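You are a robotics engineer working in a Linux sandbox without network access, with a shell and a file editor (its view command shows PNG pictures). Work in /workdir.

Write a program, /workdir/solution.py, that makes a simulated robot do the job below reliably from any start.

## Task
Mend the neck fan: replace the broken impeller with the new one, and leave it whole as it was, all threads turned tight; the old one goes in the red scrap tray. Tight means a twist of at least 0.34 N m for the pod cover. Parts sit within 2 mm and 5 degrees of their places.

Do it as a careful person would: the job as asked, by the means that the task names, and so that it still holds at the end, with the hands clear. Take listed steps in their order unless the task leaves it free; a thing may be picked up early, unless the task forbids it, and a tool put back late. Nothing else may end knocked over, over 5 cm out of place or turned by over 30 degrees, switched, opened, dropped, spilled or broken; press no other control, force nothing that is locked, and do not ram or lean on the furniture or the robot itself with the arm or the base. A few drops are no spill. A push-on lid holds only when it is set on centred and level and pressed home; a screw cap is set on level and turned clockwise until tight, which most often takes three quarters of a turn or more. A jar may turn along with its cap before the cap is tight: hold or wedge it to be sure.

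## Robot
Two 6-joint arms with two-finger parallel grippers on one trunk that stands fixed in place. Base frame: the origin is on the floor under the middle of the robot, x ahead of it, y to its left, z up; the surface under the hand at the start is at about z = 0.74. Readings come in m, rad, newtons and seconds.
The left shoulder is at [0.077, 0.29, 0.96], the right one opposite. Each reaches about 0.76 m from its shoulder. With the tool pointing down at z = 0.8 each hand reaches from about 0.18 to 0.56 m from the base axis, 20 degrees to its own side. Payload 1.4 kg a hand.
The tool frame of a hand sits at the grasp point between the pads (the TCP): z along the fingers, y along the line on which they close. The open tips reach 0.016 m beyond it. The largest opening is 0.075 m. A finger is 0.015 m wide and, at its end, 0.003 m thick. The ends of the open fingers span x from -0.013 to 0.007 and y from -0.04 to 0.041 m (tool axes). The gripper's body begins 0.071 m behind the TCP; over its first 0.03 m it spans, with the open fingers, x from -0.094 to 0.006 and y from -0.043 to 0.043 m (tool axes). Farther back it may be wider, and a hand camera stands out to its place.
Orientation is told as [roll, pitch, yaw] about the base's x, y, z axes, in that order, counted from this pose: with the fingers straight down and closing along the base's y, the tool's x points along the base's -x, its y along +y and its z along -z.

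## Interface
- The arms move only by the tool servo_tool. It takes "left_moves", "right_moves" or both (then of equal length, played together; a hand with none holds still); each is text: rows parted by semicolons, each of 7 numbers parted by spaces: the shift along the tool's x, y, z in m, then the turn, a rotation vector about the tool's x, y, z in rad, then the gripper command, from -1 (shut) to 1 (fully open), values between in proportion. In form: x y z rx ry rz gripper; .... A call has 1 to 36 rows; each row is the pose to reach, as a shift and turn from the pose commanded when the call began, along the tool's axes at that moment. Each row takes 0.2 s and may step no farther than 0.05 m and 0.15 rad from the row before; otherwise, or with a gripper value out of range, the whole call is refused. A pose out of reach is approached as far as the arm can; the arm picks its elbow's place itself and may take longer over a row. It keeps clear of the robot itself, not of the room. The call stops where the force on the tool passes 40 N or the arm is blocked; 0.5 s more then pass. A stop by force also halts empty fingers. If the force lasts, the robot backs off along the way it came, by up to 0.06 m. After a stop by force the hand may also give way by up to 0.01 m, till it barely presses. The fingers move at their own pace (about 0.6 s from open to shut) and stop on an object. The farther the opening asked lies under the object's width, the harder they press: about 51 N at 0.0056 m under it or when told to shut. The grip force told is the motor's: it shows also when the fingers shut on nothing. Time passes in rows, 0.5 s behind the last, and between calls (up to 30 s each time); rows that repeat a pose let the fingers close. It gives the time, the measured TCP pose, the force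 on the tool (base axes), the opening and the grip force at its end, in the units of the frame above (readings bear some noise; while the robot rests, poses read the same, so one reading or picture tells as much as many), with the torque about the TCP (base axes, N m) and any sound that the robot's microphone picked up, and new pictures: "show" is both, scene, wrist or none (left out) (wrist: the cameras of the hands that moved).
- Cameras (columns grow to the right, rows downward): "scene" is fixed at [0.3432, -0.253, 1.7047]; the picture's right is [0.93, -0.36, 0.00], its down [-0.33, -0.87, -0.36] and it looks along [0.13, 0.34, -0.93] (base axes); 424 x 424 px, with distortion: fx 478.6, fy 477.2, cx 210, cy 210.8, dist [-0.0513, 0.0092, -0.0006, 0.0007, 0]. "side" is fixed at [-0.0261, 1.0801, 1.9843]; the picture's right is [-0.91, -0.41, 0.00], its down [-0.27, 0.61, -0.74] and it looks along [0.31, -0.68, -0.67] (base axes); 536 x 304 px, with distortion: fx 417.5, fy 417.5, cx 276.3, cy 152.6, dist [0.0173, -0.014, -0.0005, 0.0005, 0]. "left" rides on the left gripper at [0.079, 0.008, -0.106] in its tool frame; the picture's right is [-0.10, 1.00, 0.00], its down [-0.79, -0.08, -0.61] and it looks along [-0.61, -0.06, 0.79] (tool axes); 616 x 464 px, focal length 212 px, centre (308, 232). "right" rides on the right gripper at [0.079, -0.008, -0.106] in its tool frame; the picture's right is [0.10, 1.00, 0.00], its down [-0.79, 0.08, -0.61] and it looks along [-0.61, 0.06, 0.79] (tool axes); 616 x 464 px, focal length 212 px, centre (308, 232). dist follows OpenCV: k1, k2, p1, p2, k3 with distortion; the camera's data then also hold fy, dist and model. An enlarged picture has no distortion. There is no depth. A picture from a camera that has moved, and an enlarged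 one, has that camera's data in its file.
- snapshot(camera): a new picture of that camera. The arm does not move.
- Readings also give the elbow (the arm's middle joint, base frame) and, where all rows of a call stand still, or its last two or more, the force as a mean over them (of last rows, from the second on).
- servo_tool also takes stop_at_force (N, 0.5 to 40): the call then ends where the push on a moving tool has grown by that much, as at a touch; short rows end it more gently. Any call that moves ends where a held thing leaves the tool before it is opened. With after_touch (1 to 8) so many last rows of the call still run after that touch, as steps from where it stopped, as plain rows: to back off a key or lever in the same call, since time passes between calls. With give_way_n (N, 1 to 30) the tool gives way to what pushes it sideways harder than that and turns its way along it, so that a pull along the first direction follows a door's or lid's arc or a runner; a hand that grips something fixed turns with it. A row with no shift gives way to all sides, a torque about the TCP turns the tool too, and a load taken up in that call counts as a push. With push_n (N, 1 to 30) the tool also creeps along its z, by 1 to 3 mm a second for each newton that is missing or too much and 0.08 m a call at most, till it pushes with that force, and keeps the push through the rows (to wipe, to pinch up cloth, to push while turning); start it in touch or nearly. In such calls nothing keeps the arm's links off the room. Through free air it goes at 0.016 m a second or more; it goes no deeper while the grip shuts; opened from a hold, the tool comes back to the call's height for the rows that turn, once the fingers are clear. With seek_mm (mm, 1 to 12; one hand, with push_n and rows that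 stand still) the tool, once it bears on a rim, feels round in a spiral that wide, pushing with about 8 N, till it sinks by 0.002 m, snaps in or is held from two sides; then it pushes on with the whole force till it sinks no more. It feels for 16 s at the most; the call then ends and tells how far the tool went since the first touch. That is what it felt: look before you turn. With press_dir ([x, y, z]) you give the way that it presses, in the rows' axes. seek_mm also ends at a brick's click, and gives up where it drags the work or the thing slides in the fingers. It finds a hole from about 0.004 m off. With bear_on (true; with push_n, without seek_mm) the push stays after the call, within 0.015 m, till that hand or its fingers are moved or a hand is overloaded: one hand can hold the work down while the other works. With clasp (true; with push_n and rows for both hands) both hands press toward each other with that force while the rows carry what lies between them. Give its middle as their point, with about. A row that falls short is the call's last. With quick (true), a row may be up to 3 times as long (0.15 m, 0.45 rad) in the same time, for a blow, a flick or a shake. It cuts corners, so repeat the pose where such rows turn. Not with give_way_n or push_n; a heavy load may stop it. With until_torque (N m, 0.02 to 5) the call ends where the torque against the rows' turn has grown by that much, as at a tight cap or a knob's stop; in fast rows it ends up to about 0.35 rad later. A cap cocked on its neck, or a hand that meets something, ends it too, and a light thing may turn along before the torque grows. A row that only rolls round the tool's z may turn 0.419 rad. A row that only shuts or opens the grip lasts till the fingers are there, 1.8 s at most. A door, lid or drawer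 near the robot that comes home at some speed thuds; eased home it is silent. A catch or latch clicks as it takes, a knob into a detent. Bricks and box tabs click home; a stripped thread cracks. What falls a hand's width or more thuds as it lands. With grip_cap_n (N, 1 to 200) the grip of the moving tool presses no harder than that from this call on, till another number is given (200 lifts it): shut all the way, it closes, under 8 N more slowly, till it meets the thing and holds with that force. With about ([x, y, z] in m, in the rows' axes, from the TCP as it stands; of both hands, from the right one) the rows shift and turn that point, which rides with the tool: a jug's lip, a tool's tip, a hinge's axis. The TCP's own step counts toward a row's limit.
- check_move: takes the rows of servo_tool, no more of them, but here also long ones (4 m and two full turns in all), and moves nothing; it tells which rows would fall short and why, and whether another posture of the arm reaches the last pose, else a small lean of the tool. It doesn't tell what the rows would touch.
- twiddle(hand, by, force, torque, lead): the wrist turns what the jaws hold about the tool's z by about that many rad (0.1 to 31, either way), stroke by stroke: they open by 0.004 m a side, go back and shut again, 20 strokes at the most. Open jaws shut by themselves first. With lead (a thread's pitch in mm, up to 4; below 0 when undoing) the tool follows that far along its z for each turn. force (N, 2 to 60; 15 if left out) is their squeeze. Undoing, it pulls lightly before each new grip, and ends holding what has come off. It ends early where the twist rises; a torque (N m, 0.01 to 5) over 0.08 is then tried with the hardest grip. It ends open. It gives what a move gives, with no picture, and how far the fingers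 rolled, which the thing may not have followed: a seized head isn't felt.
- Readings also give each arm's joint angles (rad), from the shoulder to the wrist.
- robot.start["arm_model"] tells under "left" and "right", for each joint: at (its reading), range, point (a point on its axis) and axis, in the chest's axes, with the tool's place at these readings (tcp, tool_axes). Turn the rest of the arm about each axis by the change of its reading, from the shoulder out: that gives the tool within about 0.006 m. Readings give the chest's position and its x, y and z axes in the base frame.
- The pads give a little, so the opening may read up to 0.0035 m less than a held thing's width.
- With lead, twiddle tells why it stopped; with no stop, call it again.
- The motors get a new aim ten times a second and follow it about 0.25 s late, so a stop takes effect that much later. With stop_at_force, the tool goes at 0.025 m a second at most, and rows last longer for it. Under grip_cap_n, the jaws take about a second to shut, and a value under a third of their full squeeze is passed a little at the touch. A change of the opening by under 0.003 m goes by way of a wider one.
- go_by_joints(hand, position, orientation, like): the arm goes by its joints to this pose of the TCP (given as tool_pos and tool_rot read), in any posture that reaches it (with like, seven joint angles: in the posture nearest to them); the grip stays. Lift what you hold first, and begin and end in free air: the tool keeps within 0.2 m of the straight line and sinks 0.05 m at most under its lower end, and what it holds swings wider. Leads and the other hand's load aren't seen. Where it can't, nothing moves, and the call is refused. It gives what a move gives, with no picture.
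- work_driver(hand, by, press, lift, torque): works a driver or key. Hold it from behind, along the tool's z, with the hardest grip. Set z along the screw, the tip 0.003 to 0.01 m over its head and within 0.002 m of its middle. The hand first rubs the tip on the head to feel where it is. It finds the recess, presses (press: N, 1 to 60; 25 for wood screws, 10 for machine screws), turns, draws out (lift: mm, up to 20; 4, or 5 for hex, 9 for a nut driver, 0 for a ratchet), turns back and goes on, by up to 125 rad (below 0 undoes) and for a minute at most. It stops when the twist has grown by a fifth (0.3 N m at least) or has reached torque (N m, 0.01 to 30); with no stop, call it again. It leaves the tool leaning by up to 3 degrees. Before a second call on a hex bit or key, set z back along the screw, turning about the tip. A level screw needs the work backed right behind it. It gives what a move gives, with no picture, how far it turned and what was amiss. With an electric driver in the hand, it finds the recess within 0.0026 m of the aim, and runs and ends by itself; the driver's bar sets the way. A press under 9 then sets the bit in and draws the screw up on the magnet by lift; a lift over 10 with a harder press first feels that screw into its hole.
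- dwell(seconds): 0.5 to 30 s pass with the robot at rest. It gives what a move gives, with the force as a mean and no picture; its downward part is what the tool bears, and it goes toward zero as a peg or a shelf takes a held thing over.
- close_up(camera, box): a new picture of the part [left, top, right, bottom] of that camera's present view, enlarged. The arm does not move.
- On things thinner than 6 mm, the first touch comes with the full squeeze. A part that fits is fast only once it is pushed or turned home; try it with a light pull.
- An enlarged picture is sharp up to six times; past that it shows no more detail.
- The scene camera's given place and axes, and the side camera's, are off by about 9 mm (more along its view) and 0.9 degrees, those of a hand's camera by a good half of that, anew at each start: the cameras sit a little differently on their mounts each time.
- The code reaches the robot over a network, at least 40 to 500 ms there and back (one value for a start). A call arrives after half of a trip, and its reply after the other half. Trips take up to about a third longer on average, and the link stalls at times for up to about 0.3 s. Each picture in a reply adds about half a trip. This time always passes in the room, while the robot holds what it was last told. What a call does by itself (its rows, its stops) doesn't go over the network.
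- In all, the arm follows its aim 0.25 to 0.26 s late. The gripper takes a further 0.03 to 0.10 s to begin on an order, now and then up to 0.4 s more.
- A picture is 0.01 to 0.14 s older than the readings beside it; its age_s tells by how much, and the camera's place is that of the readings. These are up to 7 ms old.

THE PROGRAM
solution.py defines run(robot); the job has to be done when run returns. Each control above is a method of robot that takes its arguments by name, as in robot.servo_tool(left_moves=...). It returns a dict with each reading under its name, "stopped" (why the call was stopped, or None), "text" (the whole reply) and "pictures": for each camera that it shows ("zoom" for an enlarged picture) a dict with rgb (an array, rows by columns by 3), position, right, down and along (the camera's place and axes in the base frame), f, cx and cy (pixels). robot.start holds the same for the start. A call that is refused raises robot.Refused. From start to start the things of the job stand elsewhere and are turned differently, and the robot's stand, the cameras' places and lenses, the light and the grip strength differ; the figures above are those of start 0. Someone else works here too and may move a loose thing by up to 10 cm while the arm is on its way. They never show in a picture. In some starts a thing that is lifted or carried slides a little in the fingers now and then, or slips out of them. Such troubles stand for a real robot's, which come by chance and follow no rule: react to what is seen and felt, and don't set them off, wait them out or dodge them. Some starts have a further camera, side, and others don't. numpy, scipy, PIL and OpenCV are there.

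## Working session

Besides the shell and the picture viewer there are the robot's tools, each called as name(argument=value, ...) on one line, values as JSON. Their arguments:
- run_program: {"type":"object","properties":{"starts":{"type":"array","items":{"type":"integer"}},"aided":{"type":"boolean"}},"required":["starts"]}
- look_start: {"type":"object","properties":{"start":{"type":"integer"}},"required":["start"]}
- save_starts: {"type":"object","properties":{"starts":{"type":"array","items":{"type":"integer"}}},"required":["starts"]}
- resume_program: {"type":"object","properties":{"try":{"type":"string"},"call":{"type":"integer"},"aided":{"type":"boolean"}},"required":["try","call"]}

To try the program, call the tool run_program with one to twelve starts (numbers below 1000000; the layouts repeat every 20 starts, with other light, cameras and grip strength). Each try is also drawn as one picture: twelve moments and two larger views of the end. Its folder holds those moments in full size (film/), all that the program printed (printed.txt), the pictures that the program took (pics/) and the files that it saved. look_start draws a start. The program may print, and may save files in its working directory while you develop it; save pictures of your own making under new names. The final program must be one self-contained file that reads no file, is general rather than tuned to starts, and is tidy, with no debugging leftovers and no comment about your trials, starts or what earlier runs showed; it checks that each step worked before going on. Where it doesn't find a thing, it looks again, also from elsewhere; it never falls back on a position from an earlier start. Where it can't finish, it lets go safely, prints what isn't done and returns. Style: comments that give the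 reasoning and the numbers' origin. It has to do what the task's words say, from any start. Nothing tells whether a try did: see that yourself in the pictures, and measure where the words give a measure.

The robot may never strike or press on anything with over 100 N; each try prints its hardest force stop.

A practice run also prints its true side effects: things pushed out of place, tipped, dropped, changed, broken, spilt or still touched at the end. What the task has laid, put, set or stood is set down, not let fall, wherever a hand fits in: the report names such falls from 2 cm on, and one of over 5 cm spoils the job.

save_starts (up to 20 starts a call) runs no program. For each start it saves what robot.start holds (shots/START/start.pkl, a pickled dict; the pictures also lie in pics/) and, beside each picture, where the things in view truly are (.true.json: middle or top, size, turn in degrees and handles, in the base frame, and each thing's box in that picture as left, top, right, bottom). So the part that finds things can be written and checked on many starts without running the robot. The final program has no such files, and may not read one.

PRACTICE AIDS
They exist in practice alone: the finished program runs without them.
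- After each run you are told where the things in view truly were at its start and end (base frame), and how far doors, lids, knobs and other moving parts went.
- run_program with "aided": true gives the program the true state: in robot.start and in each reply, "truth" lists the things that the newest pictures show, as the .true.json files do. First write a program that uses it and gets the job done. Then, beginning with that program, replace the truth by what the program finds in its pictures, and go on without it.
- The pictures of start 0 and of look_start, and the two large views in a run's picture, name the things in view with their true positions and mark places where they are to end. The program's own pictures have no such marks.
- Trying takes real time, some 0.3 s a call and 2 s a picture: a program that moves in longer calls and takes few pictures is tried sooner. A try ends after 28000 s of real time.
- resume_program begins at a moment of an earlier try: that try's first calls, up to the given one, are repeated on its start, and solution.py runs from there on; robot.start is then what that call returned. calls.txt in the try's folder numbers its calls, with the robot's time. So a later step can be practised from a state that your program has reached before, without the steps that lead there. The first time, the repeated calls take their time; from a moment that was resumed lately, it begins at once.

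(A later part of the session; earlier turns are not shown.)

```bash
cd /workdir; grep -e TOPP -e ' lying' -e ' stand' -e ' put' -e stood -e TROUB -e '!' -e 'locate fallen' runs/039_start141/log.txt | sed 's/  */ /g; s/cov:[^k]*//; s/old:.*//' | cut -c1-170 | head -90
```

```text
166 t268 TOPPLED 57.9653 True knob:459,-92,747 y154 t90 
172 t276 lying [463.2 79.78 747.64] -31.5361 [39] 0.44 || knob:459,-92,747 y154 t90 
174 t276 lying [448.02 131.91 746.83] -32.8297 [37] 0.42 || knob:459,-92,747 y154 t90 
176 t276 lying [ 389.59 -377.22 744.73] -165.2354 [41] 0.47 || knob:459,-92,747 y154 t90 
178 t276 lying [ 502.54 -143.65 740.66] -88.8178 [31] 0.35 || knob:459,-92,747 y154 t90 
182 t285 lying [451.5 -86.18 737.26] 64.7359 [76] 0.86 || knob:459,-92,747 y154 t90 
182 t285 stand right 36.0629 20.0 20.0
184 t292 locate fallen knob [448.99 -81.9 737.79] [76] 0.86 -0.0057 || knob:459,-92,747 y154 t90 
186 t294 locate fallen knob [448.36 -79.99 737.76] [71] 0.81 -0.0032 || knob:459,-92,747 y154 t90 
188 t296 locate fallen knob [448.68 -79.43 737.9 ] [63] 0.72 -0.0051 || knob:459,-92,747 y154 t90 
190 t298 locate fallen knob [448.92 -79.76 737.67] [63] 0.72 -0.0016 || knob:459,-92,747 y154 t90 
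192 t301 locate fallen knob [448.85 -79.99 737.29] [50] 0.57 -0.0033 || knob:459,-92,747 y154 t90 
193 t304 put 0 -0.04 60.0
196 t311 stood 90.1134 739.3101 knob:464,-130,749 y-145 t90 
204 t325 lying [334.21 -46.86 731.61] -3.7841 [37] 0.43 || knob:464,-130,747 y-145 t90 
206 t325 lying [ 488.6 -143.66 740.56] -89.0149 [36] 0.41 || knob:464,-130,747 y-145 t90 
208 t325 lying [471.21 125.87 748.02] 26.6967 [34] 0.39 || knob:464,-130,747 y-145 t90 
210 t325 lying [355.92 -55.25 740.47] -3.1233 [38] 0.43 || knob:464,-130,747 y-145 t90 
214 t334 lying [476.83 -42.82 748. ] -34.3762 [37] 0.42 || knob:464,-130,747 y-145 t90 
216 t334 lying [448.89 -15.46 749.44] -62.0574 [41] 0.47 || knob:464,-130,747 y-145 t90 
218 t334 lying [ 488.48 -147.12 739.38] -89.1636 [35] 0.4 || knob:464,-130,747 y-145 t90 
220 t334 lying [ 531.37 -189.97 739.43] -123.4587 [43] 0.49 || knob:464,-130,747 y-145 t90 
227 t347 lying [474.85 -25.28 743.14] -85.8266 [47] 0.53 || knob:464,-130,747 y-145 t90 
229 t347 lying [451.32 -48.83 748.96] 92.1358 [50] 0.57 || knob:464,-130,747 y-145 t90 
230 t347 TROUBLE the fallen knob is out of reach knob:464,-130,747 y-145 t90 
240 t368 lying [333.64 -44.54 740.3 ] -33.9409 [36] 0.42 || knob:464,-130,747 y-145 t90 
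242 t368 lying [475.49 69.88 745.97] -45.3977 [33] 0.38 || knob:464,-130,747 y-145 t90 
244 t368 lying [335.25 -42.9 732.49] -34.0041 [36] 0.42 || knob:464,-130,747 y-145 t90 
246 t368 lying [450.29 -45.18 743.51] 91.1831 [38] 0.43 || knob:464,-130,747 y-145 t90 
250 t378 lying [473.43 75.59 745.99] 140.7953 [31] 0.35 || knob:464,-130,747 y-145 t90 
252 t378 lying [453.28 129.54 747.75] 0.9749 [34] 0.39 || knob:464,-130,747 y-145 t90 
254 t378 lying [ 505.43 -138.59 743.14] 0.7348 [27] 0.31 || knob:464,-130,747 y-145 t90 
256 t378 lying [464.85 -9.35 746.95] 118.4059 [47] 0.53 || knob:464,-130,747 y-145 t90 
264 t396 lying [ 451.59 -121.33 737.78] 124.9171 [72] 0.82 || knob:464,-130,747 y-145 t90 
264 t396 stand right 280.3566 34.0 -32.0
270 t411 locate fallen knob [ 450.26 -121.51 737.6 ] [59] 0.67 -0.0082 || knob:464,-130,747 y-145 t90 
272 t413 locate fallen knob [ 450.85 -121.93 737.35] [61] 0.69 -0.0047 || knob:464,-130,747 y-145 t90 
274 t415 locate fallen knob [ 449.82 -120.45 737.73] [59] 0.67 -0.0062 || knob:464,-130,747 y-145 t90 
276 t417 locate fallen knob [ 449.75 -120.32 737.89] [58] 0.66 -0.0043 || knob:464,-130,747 y-145 t90 
278 t420 locate fallen knob [ 449.43 -120.41 738.52] [75] 0.85 -0.0047 || knob:464,-130,747 y-145 t90 
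279 t423 put -0.04 0 0.0
282 t430 stood 23.8483 743.3063 knob:425,-125,760 y-68 t24 
323 t488 TOPPLED 28.1972 False knob:449,-105,747 y-57 t90 
329 t495 lying [336.29 -49.46 733.02] -3.1445 [37] 0.42 || knob:449,-105,747 y-57 t90 
331 t495 lying [340.44 -42.1 740.47] 29.2476 [28] 0.32 || knob:449,-105,747 y-57 t90 
333 t495 lying [ 433.93 -103.09 737.16] -146.8619 [83] 0.94 || knob:449,-105,747 y-57 t90 
333 t495 stand right 5.333 42.0 -32.0
335 t505 locate fallen knob [ 434.1 -100.41 737.25] [82] 0.93 -0.0046 || knob:449,-105,747 y-57 t90 
337 t507 locate fallen knob [433.56 -99.59 737.81] [86] 0.98 -0.0012 || knob:449,-105,747 y-57 t90 
339 t509 locate fallen knob [433.7 -99.69 737.58] [87] 0.99 -0.0019 || knob:449,-105,747 y-57 t90 
341 t511 locate fallen knob [ 433.61 -100.52 737.91] [77] 0.88 0.0022 || knob:449,-105,747 y-57 t90 
342 t514 put 0 -0.04 100.0
345 t523 stood 15.5548 746.0468 knob:449,-153,758 y32 t16 
389 t587 TOPPLED -31.8197 True knob:463,-106,747 y54 t90 
395 t596 lying [335.76 -50.01 733.92] -2.3952 [33] 0.38 || knob:463,-106,747 y54 t90 
397 t596 lying [463.45 80.73 746.59] -32.0636 [38] 0.43 || knob:463,-106,747 y54 t90 
399 t596 lying [337.98 -23.92 735.25] 117.1938 [29] 0.33 || knob:463,-106,747 y54 t90 
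401 t596 lying [ 390.2 -377.49 741.64] -163.8746 [42] 0.48 || knob:463,-106,747 y54 t90 
405 t605 lying [ 498.44 -136.94 740.43] 90.3787 [29] 0.34 || knob:463,-106,747 y54 t90 
407 t605 lying [ 457.54 -106.5 736.36] -36.3266 [69] 0.78 || knob:463,-106,747 y54 t90 
407 t605 stand right -62.3133 20.0 20.0
409 t613 locate fallen knob [ 454.61 -102.33 737.74] [78] 0.89 -0.0112 || knob:463,-106,747 y54 t90 
411 t615 locate fallen knob [ 454.41 -101.73 737.94] [74] 0.84 -0.0105 || knob:463,-106,747 y54 t90 
413 t617 locate fallen knob [ 454.36 -101.75 738.09] [64] 0.73 -0.0073 || knob:463,-106,747 y54 t90 
415 t619 locate fallen knob [ 454.96 -103.01 738.16] [71] 0.81 -0.0095 || knob:463,-106,747 y54 t90 
417 t622 locate fallen knob [ 455.01 -102.94 737.56] [60] 0.68 -0.0069 || knob:463,-106,747 y54 t90 
418 t624 put 0 0 -20.0
421 t630 stood 90.3343 739.1389 knob:464,-105,748 y31 t90 
429 t643 lying [467.25 120.47 747.42] -151.2419 [31] 0.35 || knob:464,-104,747 y31 t90 
431 t643 lying [ 390.4 -377.16 743.93] -164.0528 [41] 0.47 || knob:464,-104,747 y31 t90 
433 t643 lying [340.28 -53.94 737.73] 147.0331 [34] 0.39 || knob:464,-104,747 y31 t90 
435 t643 lying [364.19 -34.93 742.99] 145.131 [34] 0.4 || knob:464,-104,747 y31 t90 
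439 t653 lying [ 499.12 -146.93 740.42] -89.0477 [31] 0.35 || knob:464,-104,747 y31 t90 
441 t653 lying [473.96 76.66 747.17] 149.3131 [34] 0.39 || knob:464,-104,747 y31 t90 
443 t653 lying [452.9 -17.98 747. ] -30.95 [41] 0.47 || knob:464,-104,747 y31 t90 
445 t653 lying [ 457.28 -106.09 735.84] -58.6688 [76] 0.86 || knob:464,-104,747 y31 t90 
445 t653 stand right 95.281 34.0 -32.0
447 t665 locate fallen knob [ 452.73 -102.73 737.01] [50] 0.57 0.0777 || knob:464,-104,747 y31 t90 
449 t668 locate fallen knob [ 452.09 -100.3 737.3 ] [31] 0.35 0.1651 || knob:464,-104,747 y31 t90 
455 t678 lying [ 491.58 -134.72 739.28] 91.3188 [30] 0.34 || knob:464,-104,747 y31 t90 
457 t678 lying [348.88 -26.36 739.9 ] -18.4363 [40] 0.45 || knob:464,-104,747 y31 t90 
459 t678 lying [471.13 80.06 746.79] 146.0567 [33] 0.38 || knob:464,-104,747 y31 t90 
461 t678 lying [ 388.12 -374.47 744.75] -166.1936 [42] 0.48 || knob:464,-104,747 y31 t90 
465 t688 lying [ 488.31 -138.24 741.31] 91.2103 [32] 0.36 || knob:464,-104,747 y31 t90 
467 t688 lying [431.58 -17.25 741.91] -175.8463 [40] 0.45 || knob:464,-104,747 y31 t90 
469 t688 lying [461.36 120.88 751.03] -175.1334 [32] 0.36 || knob:464,-104,747 y31 t90 
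471 t688 lying [474.3 81.56 750.95] -179.6875 [34] 0.39 || knob:464,-104,747 y31 t90 
478 t701 lying [338.16 -51.52 737.14] -93.1945 [40] 0.45 || knob:464,-104,747 y31 t90 
480 t701 lying [473.29 -23.99 748.72] -90.3341 [53] 0.62 || knob:464,-104,747 y31 t90 
481 t701 TROUBLE the fallen knob is out of reach knob:464,-104,747 y31 t90 
```

```bash
cd /workdir; ls; wc -l src/*; cat dev/final.py; cat dev/build.sh
```

```text
dev
old
pics
runs
shots
solution.py
src
start0
v
   78 src/10_math.py
  179 src/20_view.py
  213 src/25_models.py
  110 src/27_plan.py
  231 src/30_arm.py
  854 src/40_job.py
 1665 total
import glob, re, ast, sys
parts = []
for f in sorted(glob.glob('/workdir/src/[0-4]?_*.py')):
    parts.append('\n'.join(l for l in open(f).read().split('\n') if 'note(' not in l).strip('\n'))
s = parts[0]
for p in parts[1:]:
    s += ('\n' if p.startswith('import') else '\n\n\n') + p
s = re.sub(r'\n{4,}', '\n\n\n', s) + '\n'
ast.parse(s)
open(sys.argv[1] if len(sys.argv) > 1 else '/workdir/solution.py', 'w').write(s)
print(len(s.split('\n')), 'lines; longest', max(map(len, s.split('\n'))))
cd /workdir; cat src/[1-4]?_*.py dev/dbg.py dev/$1.py > solution.py; python3 -m pyflakes solution.py 2>/dev/null; python3 -c "import ast;ast.parse(open('solution.py').read())"
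```

```bash
cd /workdir; cat src/10_math.py src/20_view.py
```

```text
from itertools import product

import cv2
import numpy as np
from scipy import ndimage
from scipy.spatial.transform import Rotation

MM = 0.001
DEG = np.pi / 180
UP = np.array([0.0, 0.0, 1.0])
FINGERS_DOWN = np.diag([-1.0, 1.0, -1.0])  # the tool's axes at roll = pitch = yaw = 0
inv = np.linalg.inv
norm = np.linalg.norm


# ---------------------------------------------------------------- poses (4 x 4 matrices)

def turn(vector):
    return cv2.Rodrigues(np.asarray(vector, float).reshape(3, 1))[0]


def turn_vector(rotation):
    return Rotation.from_matrix(rotation).as_rotvec()


def pose(rotation=None, place=None):
    result = np.eye(4)
    if rotation is not None:
        result[:3, :3] = rotation
    if place is not None:
        result[:3, 3] = place
    return result


def shift(x, y, z):
    return pose(place=(x, y, z))


def upright(x, y, z, yaw=0.0):
    return pose(turn((0, 0, yaw)), (x, y, z))


def nudge(step):
    """The pose that six numbers stand for: a rotation vector, then a shift."""
    return pose(turn(step[:3]), step[3:6])


def gap(start, end):
    """The nudge that leads from one pose to another, in the first one's axes."""
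    between = inv(start) @ end
    return np.r_[turn_vector(between[:3, :3]), between[:3, 3]]


def apply(matrix, points):
    return np.asarray(points, float) @ matrix[:3, :3].T + matrix[:3, 3]


def tilt_of(matrix):
    return float(np.arccos(np.clip(matrix[2, 2], -1, 1)))


def yaw_of(matrix):
    return float(np.arctan2(matrix[1, 0] - matrix[0, 1], matrix[0, 0] + matrix[1, 1]))


def wrap(angle):
    return (angle + np.pi) % (2 * np.pi) - np.pi


def line(start, end, step=0.03, swing=0.12):
    """Poses along the straight way from start (left out) to end."""
    way = gap(start, end)
    count = int(max(1, np.ceil(norm(way[3:]) / step), np.ceil(norm(way[:3]) / swing)))
    return [start @ nudge(way * k / count) for k in range(1, count + 1)]


class Trouble(Exception):
    """A step that could not be done."""

# ---------------------------------------------------------------- pictures and outline fitting

class View:
    """A picture with its lens, and with colours measured against the grey bench."""

    def __init__(self, data, white=None):
        self.rgb = np.asarray(data["rgb"], np.float32)
        self.size = np.array(self.rgb.shape[1::-1])
        self.focal = np.array([data["f"], data.get("fy", data["f"])])
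        self.centre = np.array([data["cx"], data["cy"]]) - 0.5  # pixel k's middle is at k + 0.5
        self.dist = np.asarray(data.get("dist", np.zeros(5)), float)
        left, _, right = np.linalg.svd(np.c_[data["right"], data["down"], data["along"]])
        self.camera = pose(left @ right, data["position"])
        self.hidden = np.zeros(self.rgb.shape[:2], np.uint8)  # where the hand, or what it holds, is in the way
        self.gradients = {}
        self.balance(self.find_white() if white is None else white)

    def balance(self, white):
        self.white = white
        self.even = self.rgb / white  # the bench is about (1, 1, 1) here
        self.warm, self.grey, self.cool = (np.ascontiguousarray(self.even[..., k]) for k in range(3))
        self.red = np.log((self.warm + 0.03) / (self.grey + 0.03))
        self.yellow = np.log((self.grey + 0.03) / (self.cool + 0.03))
        self.plain = (np.abs(self.red) < 0.17) & (np.abs(self.yellow) < 0.17) & (self.grey > 0.35)
        self.scarlet = (self.red > 0.7) & (self.red > 0.55 + 2.5 * self.yellow) & (self.yellow > -0.1)
        self.brown = (self.red > 0.25) & (self.yellow > 0.03) & ~self.scarlet
        self.pink = (self.red > 0.17) & (self.yellow <= 0.03) & ~self.scarlet

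    def find_white(self):
        """The commonest pale colour on the bench top before the robot, which is the bench's own."""
        x, y = np.mgrid[0.25:0.62:0.005, -0.3:0.3:0.005]
        pixels = self.pixels(apply(inv(self.camera), np.c_[x.ravel(), y.ravel(), np.full(x.size, BENCH)]))
        columns, rows = np.int32(pixels[self.holds(pixels)]).T
        dots = self.rgb[rows, columns] + 1
        dots = dots[(dots.min(1) > 60) & (dots.max(1) < 250) & (dots.max(1) < 1.6 * dots.min(1))]
        if len(dots) < 50:
            return np.full(3, 160, np.float32)
        hue = np.log(dots[:, [0, 2]] / dots[:, [1]])
        counts, first, second = np.histogram2d(*hue.T, bins=50, range=[[-0.5, 0.5]] * 2)
        i, j = np.unravel_index(np.argmax(ndimage.gaussian_filter(counts, 1)), counts.shape)
        return np.median(dots[norm(hue - [first[i] + 0.01, second[j] + 0.01], axis=1) < 0.06], axis=0)

    def pixels(self, points):
        """Where points given in the camera's axes fall in the picture."""
        flat = points[..., :2] / np.maximum(points[..., 2:], 1e-3)
        if self.dist.any():
            k1, k2, p1, p2, k3 = self.dist
            x, y = flat[..., 0], flat[..., 1]
            r2 = np.minimum(x * x + y * y, 1.5)
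            radial = 1 + r2 * (k1 + r2 * (k2 + r2 * k3))
            flat = np.stack([x * radial + 2 * p1 * x * y + p2 * (r2 + 2 * x * x),
                             y * radial + 2 * p2 * x * y + p1 * (r2 + 2 * y * y)], -1)
        return flat * self.focal + self.centre

    def holds(self, pixels, margin=4):
        return ((pixels > margin) & (pixels < self.size - 1 - margin)).all(-1)

    def hide(self, points):
        """Marks the outline of a convex thing with these corners as hidden."""
        pixels = self.pixels(apply(inv(self.camera), points)).clip(-20000, 20000)
        hull = cv2.convexHull(np.int32(pixels.round()))
        cv2.fillConvexPoly(self.hidden, hull, 1)
        cv2.polylines(self.hidden, [hull], True, 1, 5)

    def directions(self, channel, blur):
        """The channel's gradient, scaled to about 1 on every clear edge, with a border of zeros."""
        key = (id(channel), round(blur, 1))
        if key not in self.gradients:
            smooth = cv2.GaussianBlur(np.log(channel + 0.1), (0, 0), blur)
            across, down = cv2.Sobel(smooth, -1, 1, 0), cv2.Sobel(smooth, -1, 0, 1)
            scale = (self.hidden == 0) / (np.hypot(across, down) + 0.25 / blur)
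            self.gradients[key] = np.pad(across * scale, 1), np.pad(down * scale, 1)
        return self.gradients[key]


def sample(channel, pixels):
    return ndimage.map_coordinates(np.asarray(channel, np.float32), [pixels[..., 1], pixels[..., 0]],
                                   order=1, mode="nearest")


class Curve:
    """Points on an outline of a model, each with the way along it and the way out of it."""

    def __init__(self, points, along, out):
        self.points, self.along, self.out = points, along, out

    def __add__(self, other):
        return Curve(np.r_[self.points, other.points], np.r_[self.along, other.along], np.r_[self.out, other.out])

    def __getitem__(self, keep):
        return Curve(self.points[keep], self.along[keep], self.out[keep])

    def project(self, view, to_camera):
        """Pixels of the points, and the outward normals in the picture."""
        at = view.pixels(apply(to_camera, self.points))
        along = view.pixels(apply(to_camera, self.points + 1e-4 * self.along)) - at
        out = view.pixels(apply(to_camera, self.points + 1e-4 * self.out)) - at
        normals = np.c_[along[:, 1], -along[:, 0]]
        normals *= (np.sign((normals * out).sum(1)) / (norm(normals, axis=1) + 1e-12))[:, None]
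        return at, normals


def ring(radius, height, count, x=0.0, y=0.0):
    angles = np.arange(count) * 2 * np.pi / count
    out = np.c_[np.cos(angles), np.sin(angles), 0 * angles]
    return Curve(radius * out + [x, y, height], np.cross(UP, out), out)


def stroke(start, end, out, count, spare=0.1):
    start, end = np.array(start, float), np.array(end, float)
    points = start + np.linspace(spare, 1 - spare, count)[:, None] * (end - start)
    return Curve(points, np.tile((end - start) / norm(end - start), (count, 1)), np.tile(np.array(out, float), (count, 1)))


class Edges:
    """For each point of a curve, the strongest step of a channel within reach (pixels) of it.

    sign is 1 where the channel grows outward, -1 where it falls, and 0 where it may do either."""

    def __init__(self, view, to_camera, curve, channel, sign, reach, blur=0.7):
        at, self.normals = curve.project(view, to_camera)
        self.view, self.points = view, curve.points
        steps = np.arange(-reach - 1.5, reach + 1.51, 0.25)
        profile = sample(channel, at[:, None] + steps[None, :, None] * self.normals[:, None])
        slope = 4 * ndimage.gaussian_filter1d(profile, 4 * blur, axis=1, order=1, mode="nearest")
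        slope = slope * sign if sign else np.abs(slope)
        best = 6 + np.argmax(slope[:, 6:-6], axis=1)
        before, peak, after = (slope[np.arange(len(best)), best + k] for k in (-1, 0, 1))
        fine = np.clip((before - after) / (2 * (before - 2 * peak + after) - 1e-9), -1, 1)
        self.found = at + (steps[best] + 0.25 * fine)[:, None] * self.normals
        seen = (apply(to_camera, self.points)[:, 2] > 0.02) & view.holds(at) & (sample(view.hidden, at) == 0)
        self.shown = int(seen.sum())
        self.strength = np.where(seen & view.holds(self.found) & (peak >= before) & (peak >= after), peak, 0)

    def beside(self, channel, distance):
        """The channel so many pixels outside (below 0: inside) of each edge."""
        return sample(channel, self.found + distance * self.normals)

    def keep(self, good):
        self.points, self.found, self.normals = self.points[good], self.found[good], self.normals[good]
        self.strength = self.strength[good]
        return self

    def misses(self, to_camera):
        return ((self.view.pixels(apply(to_camera, self.points)) - self.found) * self.normals).sum(1)


class Fit:
    """Moves a model until its outlines lie on the edges of a picture.

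    place(x) is the model's pose in the camera for the unknowns x, which start at 0 and have the
    covariance given; find(pose, reach) gives lists of Edges. The reach shrinks step by step."""

    NOISE = 0.5  # pixels; single edges scatter by 0.15, but neighbours err alike

    def __init__(self, place, covariance, find, reaches, start=None):
        prior = inv(covariance)
        x = np.zeros(len(prior)) if start is None else np.array(start, float)
        for reach in reaches:
            self.edges = find(place(x), reach)
            for _ in range(3):
                miss = self.misses(place(x))
                slope = np.array([(self.misses(place(x + d)) - miss) / 1e-6 for d in 1e-6 * np.eye(len(x))]).T
                weight = 1 / (1 + (miss / max(0.35, reach / 4)) ** 2) / max(self.NOISE, reach / 6) ** 2
                self.information = slope.T @ (slope * weight[:, None])
                x -= np.linalg.solve(self.information + prior, slope.T @ (weight * miss) + prior @ x)
        self.x, self.pose = x, place(x)
        self.covariance = inv(self.information + prior)
        self.hits = [int((np.abs(edges.misses(self.pose)) < 0.7).sum()) for edges in self.edges]
        self.share = sum(self.hits) / max(1, sum(edges.shown for edges in self.edges))

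    def misses(self, to_camera):
        return np.concatenate([edges.misses(to_camera) for edges in self.edges])


def spread(*sigmas):
    return np.diag(np.square(sigmas))
```

```bash
cd /workdir; cat src/25_models.py src/27_plan.py
```

```text
# ---------------------------------------------------------------- what things look like
# All sizes were measured by fitting these outlines to close-ups taken from several sides.

BENCH = 0.740
BOARD_TOP = 0.746
TRAY_FLOOR, TRAY_RIM, TRAY_SIZE = 0.744, 0.770, np.array([0.12, 0.10])
BOX_TOP = 0.816  # the fan boxes, the tallest things near the work
# The fan's axes: origin on the floor midway between the pods, x toward the bow of the neck band.
BOARD_X, BOARD_Y = (-0.0396, 0.1741), 0.1017
SCREW_INSET, SCREW_RADIUS = 0.00574, 0.0031
POD_Y, BOW_X, TAG_X = 0.062, 0.087, 0.078
# A pod's axes: origin in the middle of the shoulder on which its cover sits.
SHOULDER = 0.768
NECK_TOP, SHAFT_TOP = 3 * MM, 6 * MM
BAND_TOP, FAN_TOP = 0.778, 0.792
# A lying knob's own axes, in upright ones that have x toward its top and their origin under the place to grip it.
LYING = pose(turn((0, 90 * DEG, 0)), (-15 * MM, 0, 6.5 * MM))
# The fingertips' corners in the tool's axes: the one that is lowest when they lean outward, and the other one.
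TIP, HEEL = np.array([[7, 0, 16], [-5, 0, 16]]) * MM
TAN = 0.25  # between the tints of the white impeller and of the tan one


def arc(eye, radius, height, least=-2, most=2, count=80):
    """The part of a level circle that faces the eye by so much (1: nearest, -1: farthest)."""
    curve = ring(radius, height, count)
    facing = curve.out[:, :2] @ eye[:2] / norm(eye[:2])
    return curve[(facing > least) & (facing < most)]


def flanks(eye, radius, low, high, count):
    """The two lines at which the eye's rays graze an upright cylinder."""
    toward, aside = np.arctan2(eye[1], eye[0]), np.arccos(min(1, radius / norm(eye[:2])))
    outs = [np.array([np.cos(angle), np.sin(angle), 0]) for angle in (toward - aside, toward + aside)]
    first, second = (stroke(radius * out + low * UP, radius * out + high * UP, out, count) for out in outs)
    return first + second


# A thing's marks are its outlines as seen from an eye: (curve, channel, sign of the step outward).
# Faces that look up are lit better than walls are, which gives the signs on things of one colour.

def pod_marks(view, eye):
    return [(arc(eye, 25.1 * MM, NECK_TOP, -0.1), view.warm, 1),
            (arc(eye, 27.2 * MM, NECK_TOP, 0.3), view.warm, -1),
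            (arc(eye, 27.2 * MM, 0, 0.5), view.warm, 1),
            (arc(eye, 30 * MM, 0, -0.4), view.warm, -1),
            (arc(eye, 30 * MM, -20.3 * MM, 0.35), view.cool, -1),
            (flanks(eye, 30 * MM, -12 * MM, 0, 8), view.cool, -1)]


def shaded_pod_marks(view, eye):
    """In the shadow of a cover held over it, the pod's level faces may be darker than its walls."""
    return [(curve, channel, sign if channel is view.cool else 0) for curve, channel, sign in pod_marks(view, eye)]


def cover_marks(view, eye):
    return [(ring(7.5 * MM, 24.1 * MM, 40), view.grey, -1), (ring(22.9 * MM, 24 * MM, 100), view.grey, 1)]


def impeller_top_marks(view, eye):
    """The hand's shadow may make the top ring darker than what lies round it, so its rims have no sign."""
    return [(ring(17.5 * MM, 24 * MM, 70), view.grey, 0), (ring(20 * MM, 24 * MM, 60), view.grey, 0),
            (arc(eye, 20 * MM, 22.5 * MM, 0.3), view.grey, -1)]


def impeller_marks(view, eye):
    return impeller_top_marks(view, eye) + [(arc(eye, 20 * MM, 0, 0.3), view.grey, -1)]


def knob_marks(view, eye):
    """A rim is part of the outline where just one of the two faces that meet in it is turned to the eye."""
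    outline = flanks(eye, 6.5 * MM, 0, 20 * MM, 14)
    for radius, height, slopes in ((6.5, 0, (-90, 0)), (6.5, 20, (0, 45)), (5.5, 21, (45, 90))):  # the top is chamfered
        rim = ring(radius * MM, height * MM, 60)
        first, second = (np.cos(slope * DEG) * rim.out + np.sin(slope * DEG) * UP for slope in slopes)
        shown = ((eye - rim.points) * first).sum(1) * ((eye - rim.points) * second).sum(1) < 0
        outline += Curve(rim.points, rim.along, first + second)[shown]
    return [(outline, view.warm, 1), (arc(eye, 5.5 * MM, 21 * MM, 0.3, count=50), view.warm, 0)]


def lying_knob_marks(view, eye):
    outline = knob_marks(view, apply(inv(LYING), eye))[0][0]
    rotation = LYING[:3, :3].T
    return [(Curve(apply(LYING, outline.points), outline.along @ rotation, outline.out @ rotation), view.warm, 1)]


def knob_top_marks(view, eye):
    """On the shaft, the impeller hides the lower half of the knob."""
    return [(curve[curve.points[:, 2] > 13 * MM], channel, sign) for curve, channel, sign in knob_marks(view, eye)]


def sweep(view, marks, to_camera, axes, span, step):
    """Slides a thing along two of its axes: all the shifts tried, and how well its marks lie on edges at each."""
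    steps = np.arange(-span, span + step / 2, step)
    shifts = np.zeros((len(steps) ** 2, 3))
    shifts[:, axes] = np.stack(np.meshgrid(steps, steps), -1).reshape(-1, 2)
    moves = np.float32(shifts @ to_camera[:3, :3].T)
    blur = max(0.7, round(0.5 * step * view.focal[0] / max(to_camera[2, 3], 0.05)))
    total, count = 0, 0
    for curve, channel, sign in marks(view, inv(to_camera)[:3, 3]):
        curve = curve[::2]
        normals = np.float32(curve.project(view, to_camera)[1])
        pixels = view.pixels(np.float32(apply(to_camera, curve.points)) + moves[:, None])
        columns, rows = np.int32(np.clip(pixels + 1.5, 0, view.size + 1)).transpose(2, 0, 1)
        across, down = (field[rows, columns] for field in view.directions(channel, blur))
        # An edge that runs another way counts against the mark, so mere texture scores nothing.
        agree = across * normals[:, 0] + down * normals[:, 1]
        agree = (sign * agree if sign else np.abs(agree)) - np.abs(across * normals[:, 1] - down * normals[:, 0])
        total, count = total + agree.clip(-0.3, 1).sum(1), count + len(normals)
    return shifts, total / count


def fit_thing(view, marks, guess, doubt, axes=(0, 1), span=8 * MM):
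    """Fits a thing's pose, from a guess that is good to span along two of its axes.

    Its rims lie so close together that one may pass for another, so the best six starts are all fitted."""
    to_camera = inv(view.camera) @ guess
    shifts, scores = sweep(view, marks, to_camera, axes, span, max(0.5 * MM, span / 20))

    def find(placed, reach):
        found = [Edges(view, placed, curve, channel, sign, reach, 1.0)
                 for curve, channel, sign in marks(view, inv(placed)[:3, 3])]
        return [edges.keep(edges.strength > 0.012) for edges in found]

    fits = []
    while len(fits) < 6 and scores.max() > -1:
        best = np.argmax(scores)
        fits.append(Fit(lambda x: to_camera @ nudge(x), doubt, find, (5, 4, 3, 2), start=np.r_[0, 0, 0, shifts[best]]))
        scores[norm(shifts - shifts[best], axis=1) < 1.3 * MM] = -1
    fit = max(fits, key=lambda fit: sum(fit.hits))
    fit.place = view.camera @ fit.pose
    return fit


def finger_outline(opening):
    """Both fingers' outline as the hand's camera sees it: outer edge, end, and the pad's far edge."""
    curves = []
    for side in (1, -1):
        for start, end, out, count in (((7, 3.0, 15), (7, 7.5, -11.1), (0, 1, 0), 14),
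                                       ((7, 0.6, 16.1), (7, 2.4, 16.1), (0, 0, 1), 4),
                                       ((6, 0, 16), (-5.1, 0, 16), (0, -1, 0), 8),
                                       ((-5.1, 0, 16), (-27.2, 0.4, -10), (0, -1, 0), 12)):
            start, end = ((np.array(point) * MM + [0, opening / 2, 0]) * [1, side, 1] for point in (start, end))
            curves.append(stroke(start, end, np.multiply(out, [1, side, 1]), count, 0.12))
    return sum(curves[1:], curves[0])


def hand_solids(opening):
    """The corners of convex solids that enclose the gripper, in the tool's axes."""
    def section(back, thick, z):
        return [(x * MM, opening / 2 + y * MM, z * MM) for x in (7, back) for y in (0, thick)]

    finger = [np.array(section(-5, 3, 16) + section(-28, 7.5, -11)),
              np.array(section(-28, 7.5, -11) + section(-80, 30, -66))]
    body = np.array([(x, y, z) for x in (7, -94) for y in (-48, 48) for z in (-64, -150)]) * MM
    return finger + [solid * [1, -1, 1] for solid in finger] + [body]


def hand_points(opening):
    """Points all over the gripper and its camera, in the tool's axes."""
    edges = [np.linspace(solid[:4], solid[4:], 6) for solid in hand_solids(opening)[:4]]
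    palm = np.mgrid[-94:7:5j, -48:48:5j, -64:-64:1j] * MM
    camera = np.mgrid[58:100:3j, -30:30:3j, -125:-88:2j] * MM
    return np.concatenate([edge.reshape(-1, 3) for edge in edges] + [box.reshape(3, -1).T for box in (palm, camera)])


def tint(view, to_camera):
    """How yellow an impeller's near wall is."""
    wall = np.concatenate([arc(inv(to_camera)[:3, 3], 20 * MM, z * MM, 0.3).points for z in (1, 12, 23)])
    return float(np.median(sample(view.yellow, view.pixels(apply(to_camera, wall)))))


def fit_mount(view, mount, opening):
    """The camera's true seat on the hand, from where the fingers stand in its picture."""
    outline = finger_outline(opening)
    light = view.even.max(2)
    shade = np.log(light + 0.06)

    def find(to_camera, reach):
        edges = Edges(view, to_camera, outline, shade if reach > 5 else light, 1, reach, 1.0)
        return [edges.keep((edges.strength > 0.04) & (edges.beside(light, -3) < 0.6))]

    return Fit(lambda x: nudge(x) @ inv(mount), spread(*[0.25 * DEG] * 3, *[6 * MM] * 3), find, (45, 30, 15, 8, 4, 2))


def board_finder(view):
    """Finds the board's four edges and its corner screws."""
    corners = np.array([(BOARD_X[0], -BOARD_Y), (BOARD_X[0], BOARD_Y), (BOARD_X[1], BOARD_Y), (BOARD_X[1], -BOARD_Y)])
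    outward = np.array([(-1, 0), (0, 1), (1, 0), (0, -1)], float)
    brown, bench = np.float32(view.brown), np.float32(view.plain)
    screws = [ring(SCREW_RADIUS, BOARD_TOP + 0.7 * MM, 12, *(corners[k] - SCREW_INSET * (outward[k] + outward[k - 1])))
              for k in range(4)]
    screws = sum(screws[1:], screws[0])

    def find(to_camera, reach):
        eye, result = inv(to_camera)[:2, 3], []
        for k in range(4):
            # Where the board's flank shows, its lower edge makes the outline.
            z = BENCH if (eye - corners[k]) @ outward[k] > 0 else BOARD_TOP
            side = stroke((*corners[k], z), (*corners[(k + 1) % 4], z), (*outward[k], 0), 50, 0.03)
            if reach > 4:
                edges = Edges(view, to_camera, side, bench - brown, 1, reach, 1.5)
            else:
                edges = Edges(view, to_camera, side, view.grey, 1, reach)
            result.append(edges.keep((edges.strength > (0.25 if reach > 4 else 0.035))
                                     & (edges.beside(brown, -4) > 0.5) & (edges.beside(bench, 3) > 0.5)))
        if reach < 4:
            edges = Edges(view, to_camera, screws, view.grey, -1, 1.5, 0.5)
            result.append(edges.keep((edges.strength > 0.05) & (edges.beside(brown, 2) > 0.5)))
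        return result

    return find


# ---------------------------------------------------------------- the bench seen from above

CELL = 3 * MM
GRID_X, GRID_Y = np.arange(0.15, 0.80, CELL), np.arange(-0.55, 0.55, CELL)
GRID = np.stack(np.meshgrid(GRID_X, GRID_Y, indexing="ij"), -1)


def on_level(height):
    return np.dstack([GRID, np.full(GRID.shape[:2], height)])


def cells_at(points):
    cells = np.round((points[:, :2] - GRID[0, 0]) / CELL).astype(int)
    return tuple(cells.clip(0, np.array(GRID.shape[:2]) - 1).T)


def from_above(view, channel, height):
    """A channel laid on the level plane at this height, and which cells the picture shows."""
    points = apply(inv(view.camera), on_level(height))
    pixels = view.pixels(points).astype(np.float32)
    shown = (points[..., 2] > 0.03) & view.holds(pixels, 1)

    def lay(picture):
        return cv2.remap(picture.astype(np.float32), pixels[..., 0], pixels[..., 1], cv2.INTER_LINEAR)

    shown &= lay(view.hidden) < 0.1
    return lay(channel) * shown, shown


def match_plan(layers, template, size, yaws):
    """The place and yaw at which template(x, y), a weight for each layer, scores best; 1 is a full match."""
    steps = np.arange(-round(size / CELL), round(size / CELL) + 1) * CELL
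    x, y = np.meshgrid(steps, steps, indexing="ij")
    best = (-1, None)
    for yaw in yaws:
        weights = np.float32(template(x * np.cos(yaw) + y * np.sin(yaw), y * np.cos(yaw) - x * np.sin(yaw)))
        score = sum(cv2.filter2D(np.float32(layer), -1, weight, borderType=cv2.BORDER_CONSTANT)
                    for layer, weight in zip(layers, weights)) / weights.max(0).clip(0).sum()
        if score.max() > best[0]:
            best = (float(score.max()), upright(*GRID[np.unravel_index(score.argmax(), score.shape)], 0, yaw))
    return best


def fan_outlines(x, y):
    """In the fan's axes: how far a point is outside the board, from the band's middle line, and from a pod's axis."""
    return (np.maximum(np.abs(x - np.mean(BOARD_X)) - np.ptp(BOARD_X) / 2, np.abs(y) - BOARD_Y),
            np.where(x > 0, np.abs(np.hypot(np.maximum(x - BOW_X, 0), y) - POD_Y), 1), np.hypot(x, np.abs(y) - POD_Y))


def search_board(view):
    """The brown board with the pink band and the two grey covers on it: (score, the fan's axes)."""
    middle = np.mean(BOARD_X)

    def template(x, y):
        out, band, cover = fan_outlines(x + middle, y)
        bare = (out < 0) & (cover > 0.036) & (band > 0.02)
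        around = (out > 0.003) & (out < 0.02)
        return [1.0 * bare - around - (band < 0.008), 1.0 * ((band < 0.012) & (cover > 0.03)) - bare - around,
                1.0 * (cover < 0.025) - bare]

    layers = [from_above(view, view.brown, BOARD_TOP)[0], from_above(view, view.pink, 0.775)[0],
              from_above(view, view.plain & (view.grey < 0.9), FAN_TOP)[0]]
    yaw = yaw_of(match_plan(layers, template, 0.18, np.arange(-180, 180, 12) * DEG)[1])
    score, place = match_plan(layers, template, 0.18, yaw + np.arange(-8, 9, 2) * DEG)
    return score, place @ shift(-middle, 0, 0)


def search_tray(view):
    """The red tray: (score, its axes). Its footprint is what is red at its rim's height and at its foot's."""
    red = np.uint8(view.scarlet)
    for outline in cv2.findContours(red, cv2.RETR_EXTERNAL, cv2.CHAIN_APPROX_SIMPLE)[0]:
        cv2.fillConvexPoly(red, cv2.convexHull(outline), 1)  # its label, and what lies in it, count as red
    (rim, rim_shown), (foot, foot_shown) = (from_above(view, red, z) for z in (TRAY_RIM - MM, BENCH + 2 * MM))
    other = np.maximum(rim_shown - rim, foot_shown - foot)

    def template(x, y):
        out = np.maximum(np.abs(x) - TRAY_SIZE[0] / 2, np.abs(y) - TRAY_SIZE[1] / 2)
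        return [1.0 * (out < 0) - ((out > 0.004) & (out < 0.02)), -1.0 * (out < -0.004)]

    return match_plan([rim * foot, other], template, 0.11, np.arange(0, 180, 10) * DEG)


def holds_tan(view, tray):
    """Whether something tan, as large as half an impeller or more, is seen within the tray's rim."""
    inside = (np.abs(apply(inv(tray), on_level(0))[..., :2]) < TRAY_SIZE / 2 - 5 * MM).all(-1)
    area = from_above(view, (view.yellow > TAN) & (view.red < view.yellow + 0.2), TRAY_RIM - 5 * MM)[0][inside].sum() * CELL ** 2
    note("tan", area * 1e6)
    return area > 500 * MM ** 2


def bare_bench(view):
    """The pixels that show the empty bench: its colour, and no edge sharper than a shadow's."""
    smooth = cv2.GaussianBlur(np.log(view.grey + 0.05), (0, 0), 1)
    steep = np.hypot(cv2.Sobel(smooth, -1, 1, 0), cv2.Sobel(smooth, -1, 0, 1)) / 8 > 0.045
    return view.plain & ~ndimage.binary_closing(steep, iterations=3)


def likely_places(view, marks, heights):
    """Where in a wide view an upright thing with these marks may stand, best first; heights(x, y) is the ground's."""
    found = []
    for x in np.arange(0.24, 0.72, 0.06):
        for y in np.arange(-0.42, 0.43, 0.06):
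            middle = np.array([x, y, heights(x, y)])
            to_camera = inv(view.camera) @ shift(*middle)
            if 0.08 < to_camera[2, 3] and norm(to_camera[:3, 3]) < 0.6 and view.holds(view.pixels(to_camera[:3, 3]), -20):
                shifts, scores = sweep(view, marks, to_camera, (0, 1), 0.03, 1.2 * MM)
                found.append((scores.max(), middle + shifts[scores.argmax()]))
    return sorted(found, key=lambda entry: -entry[0])
```

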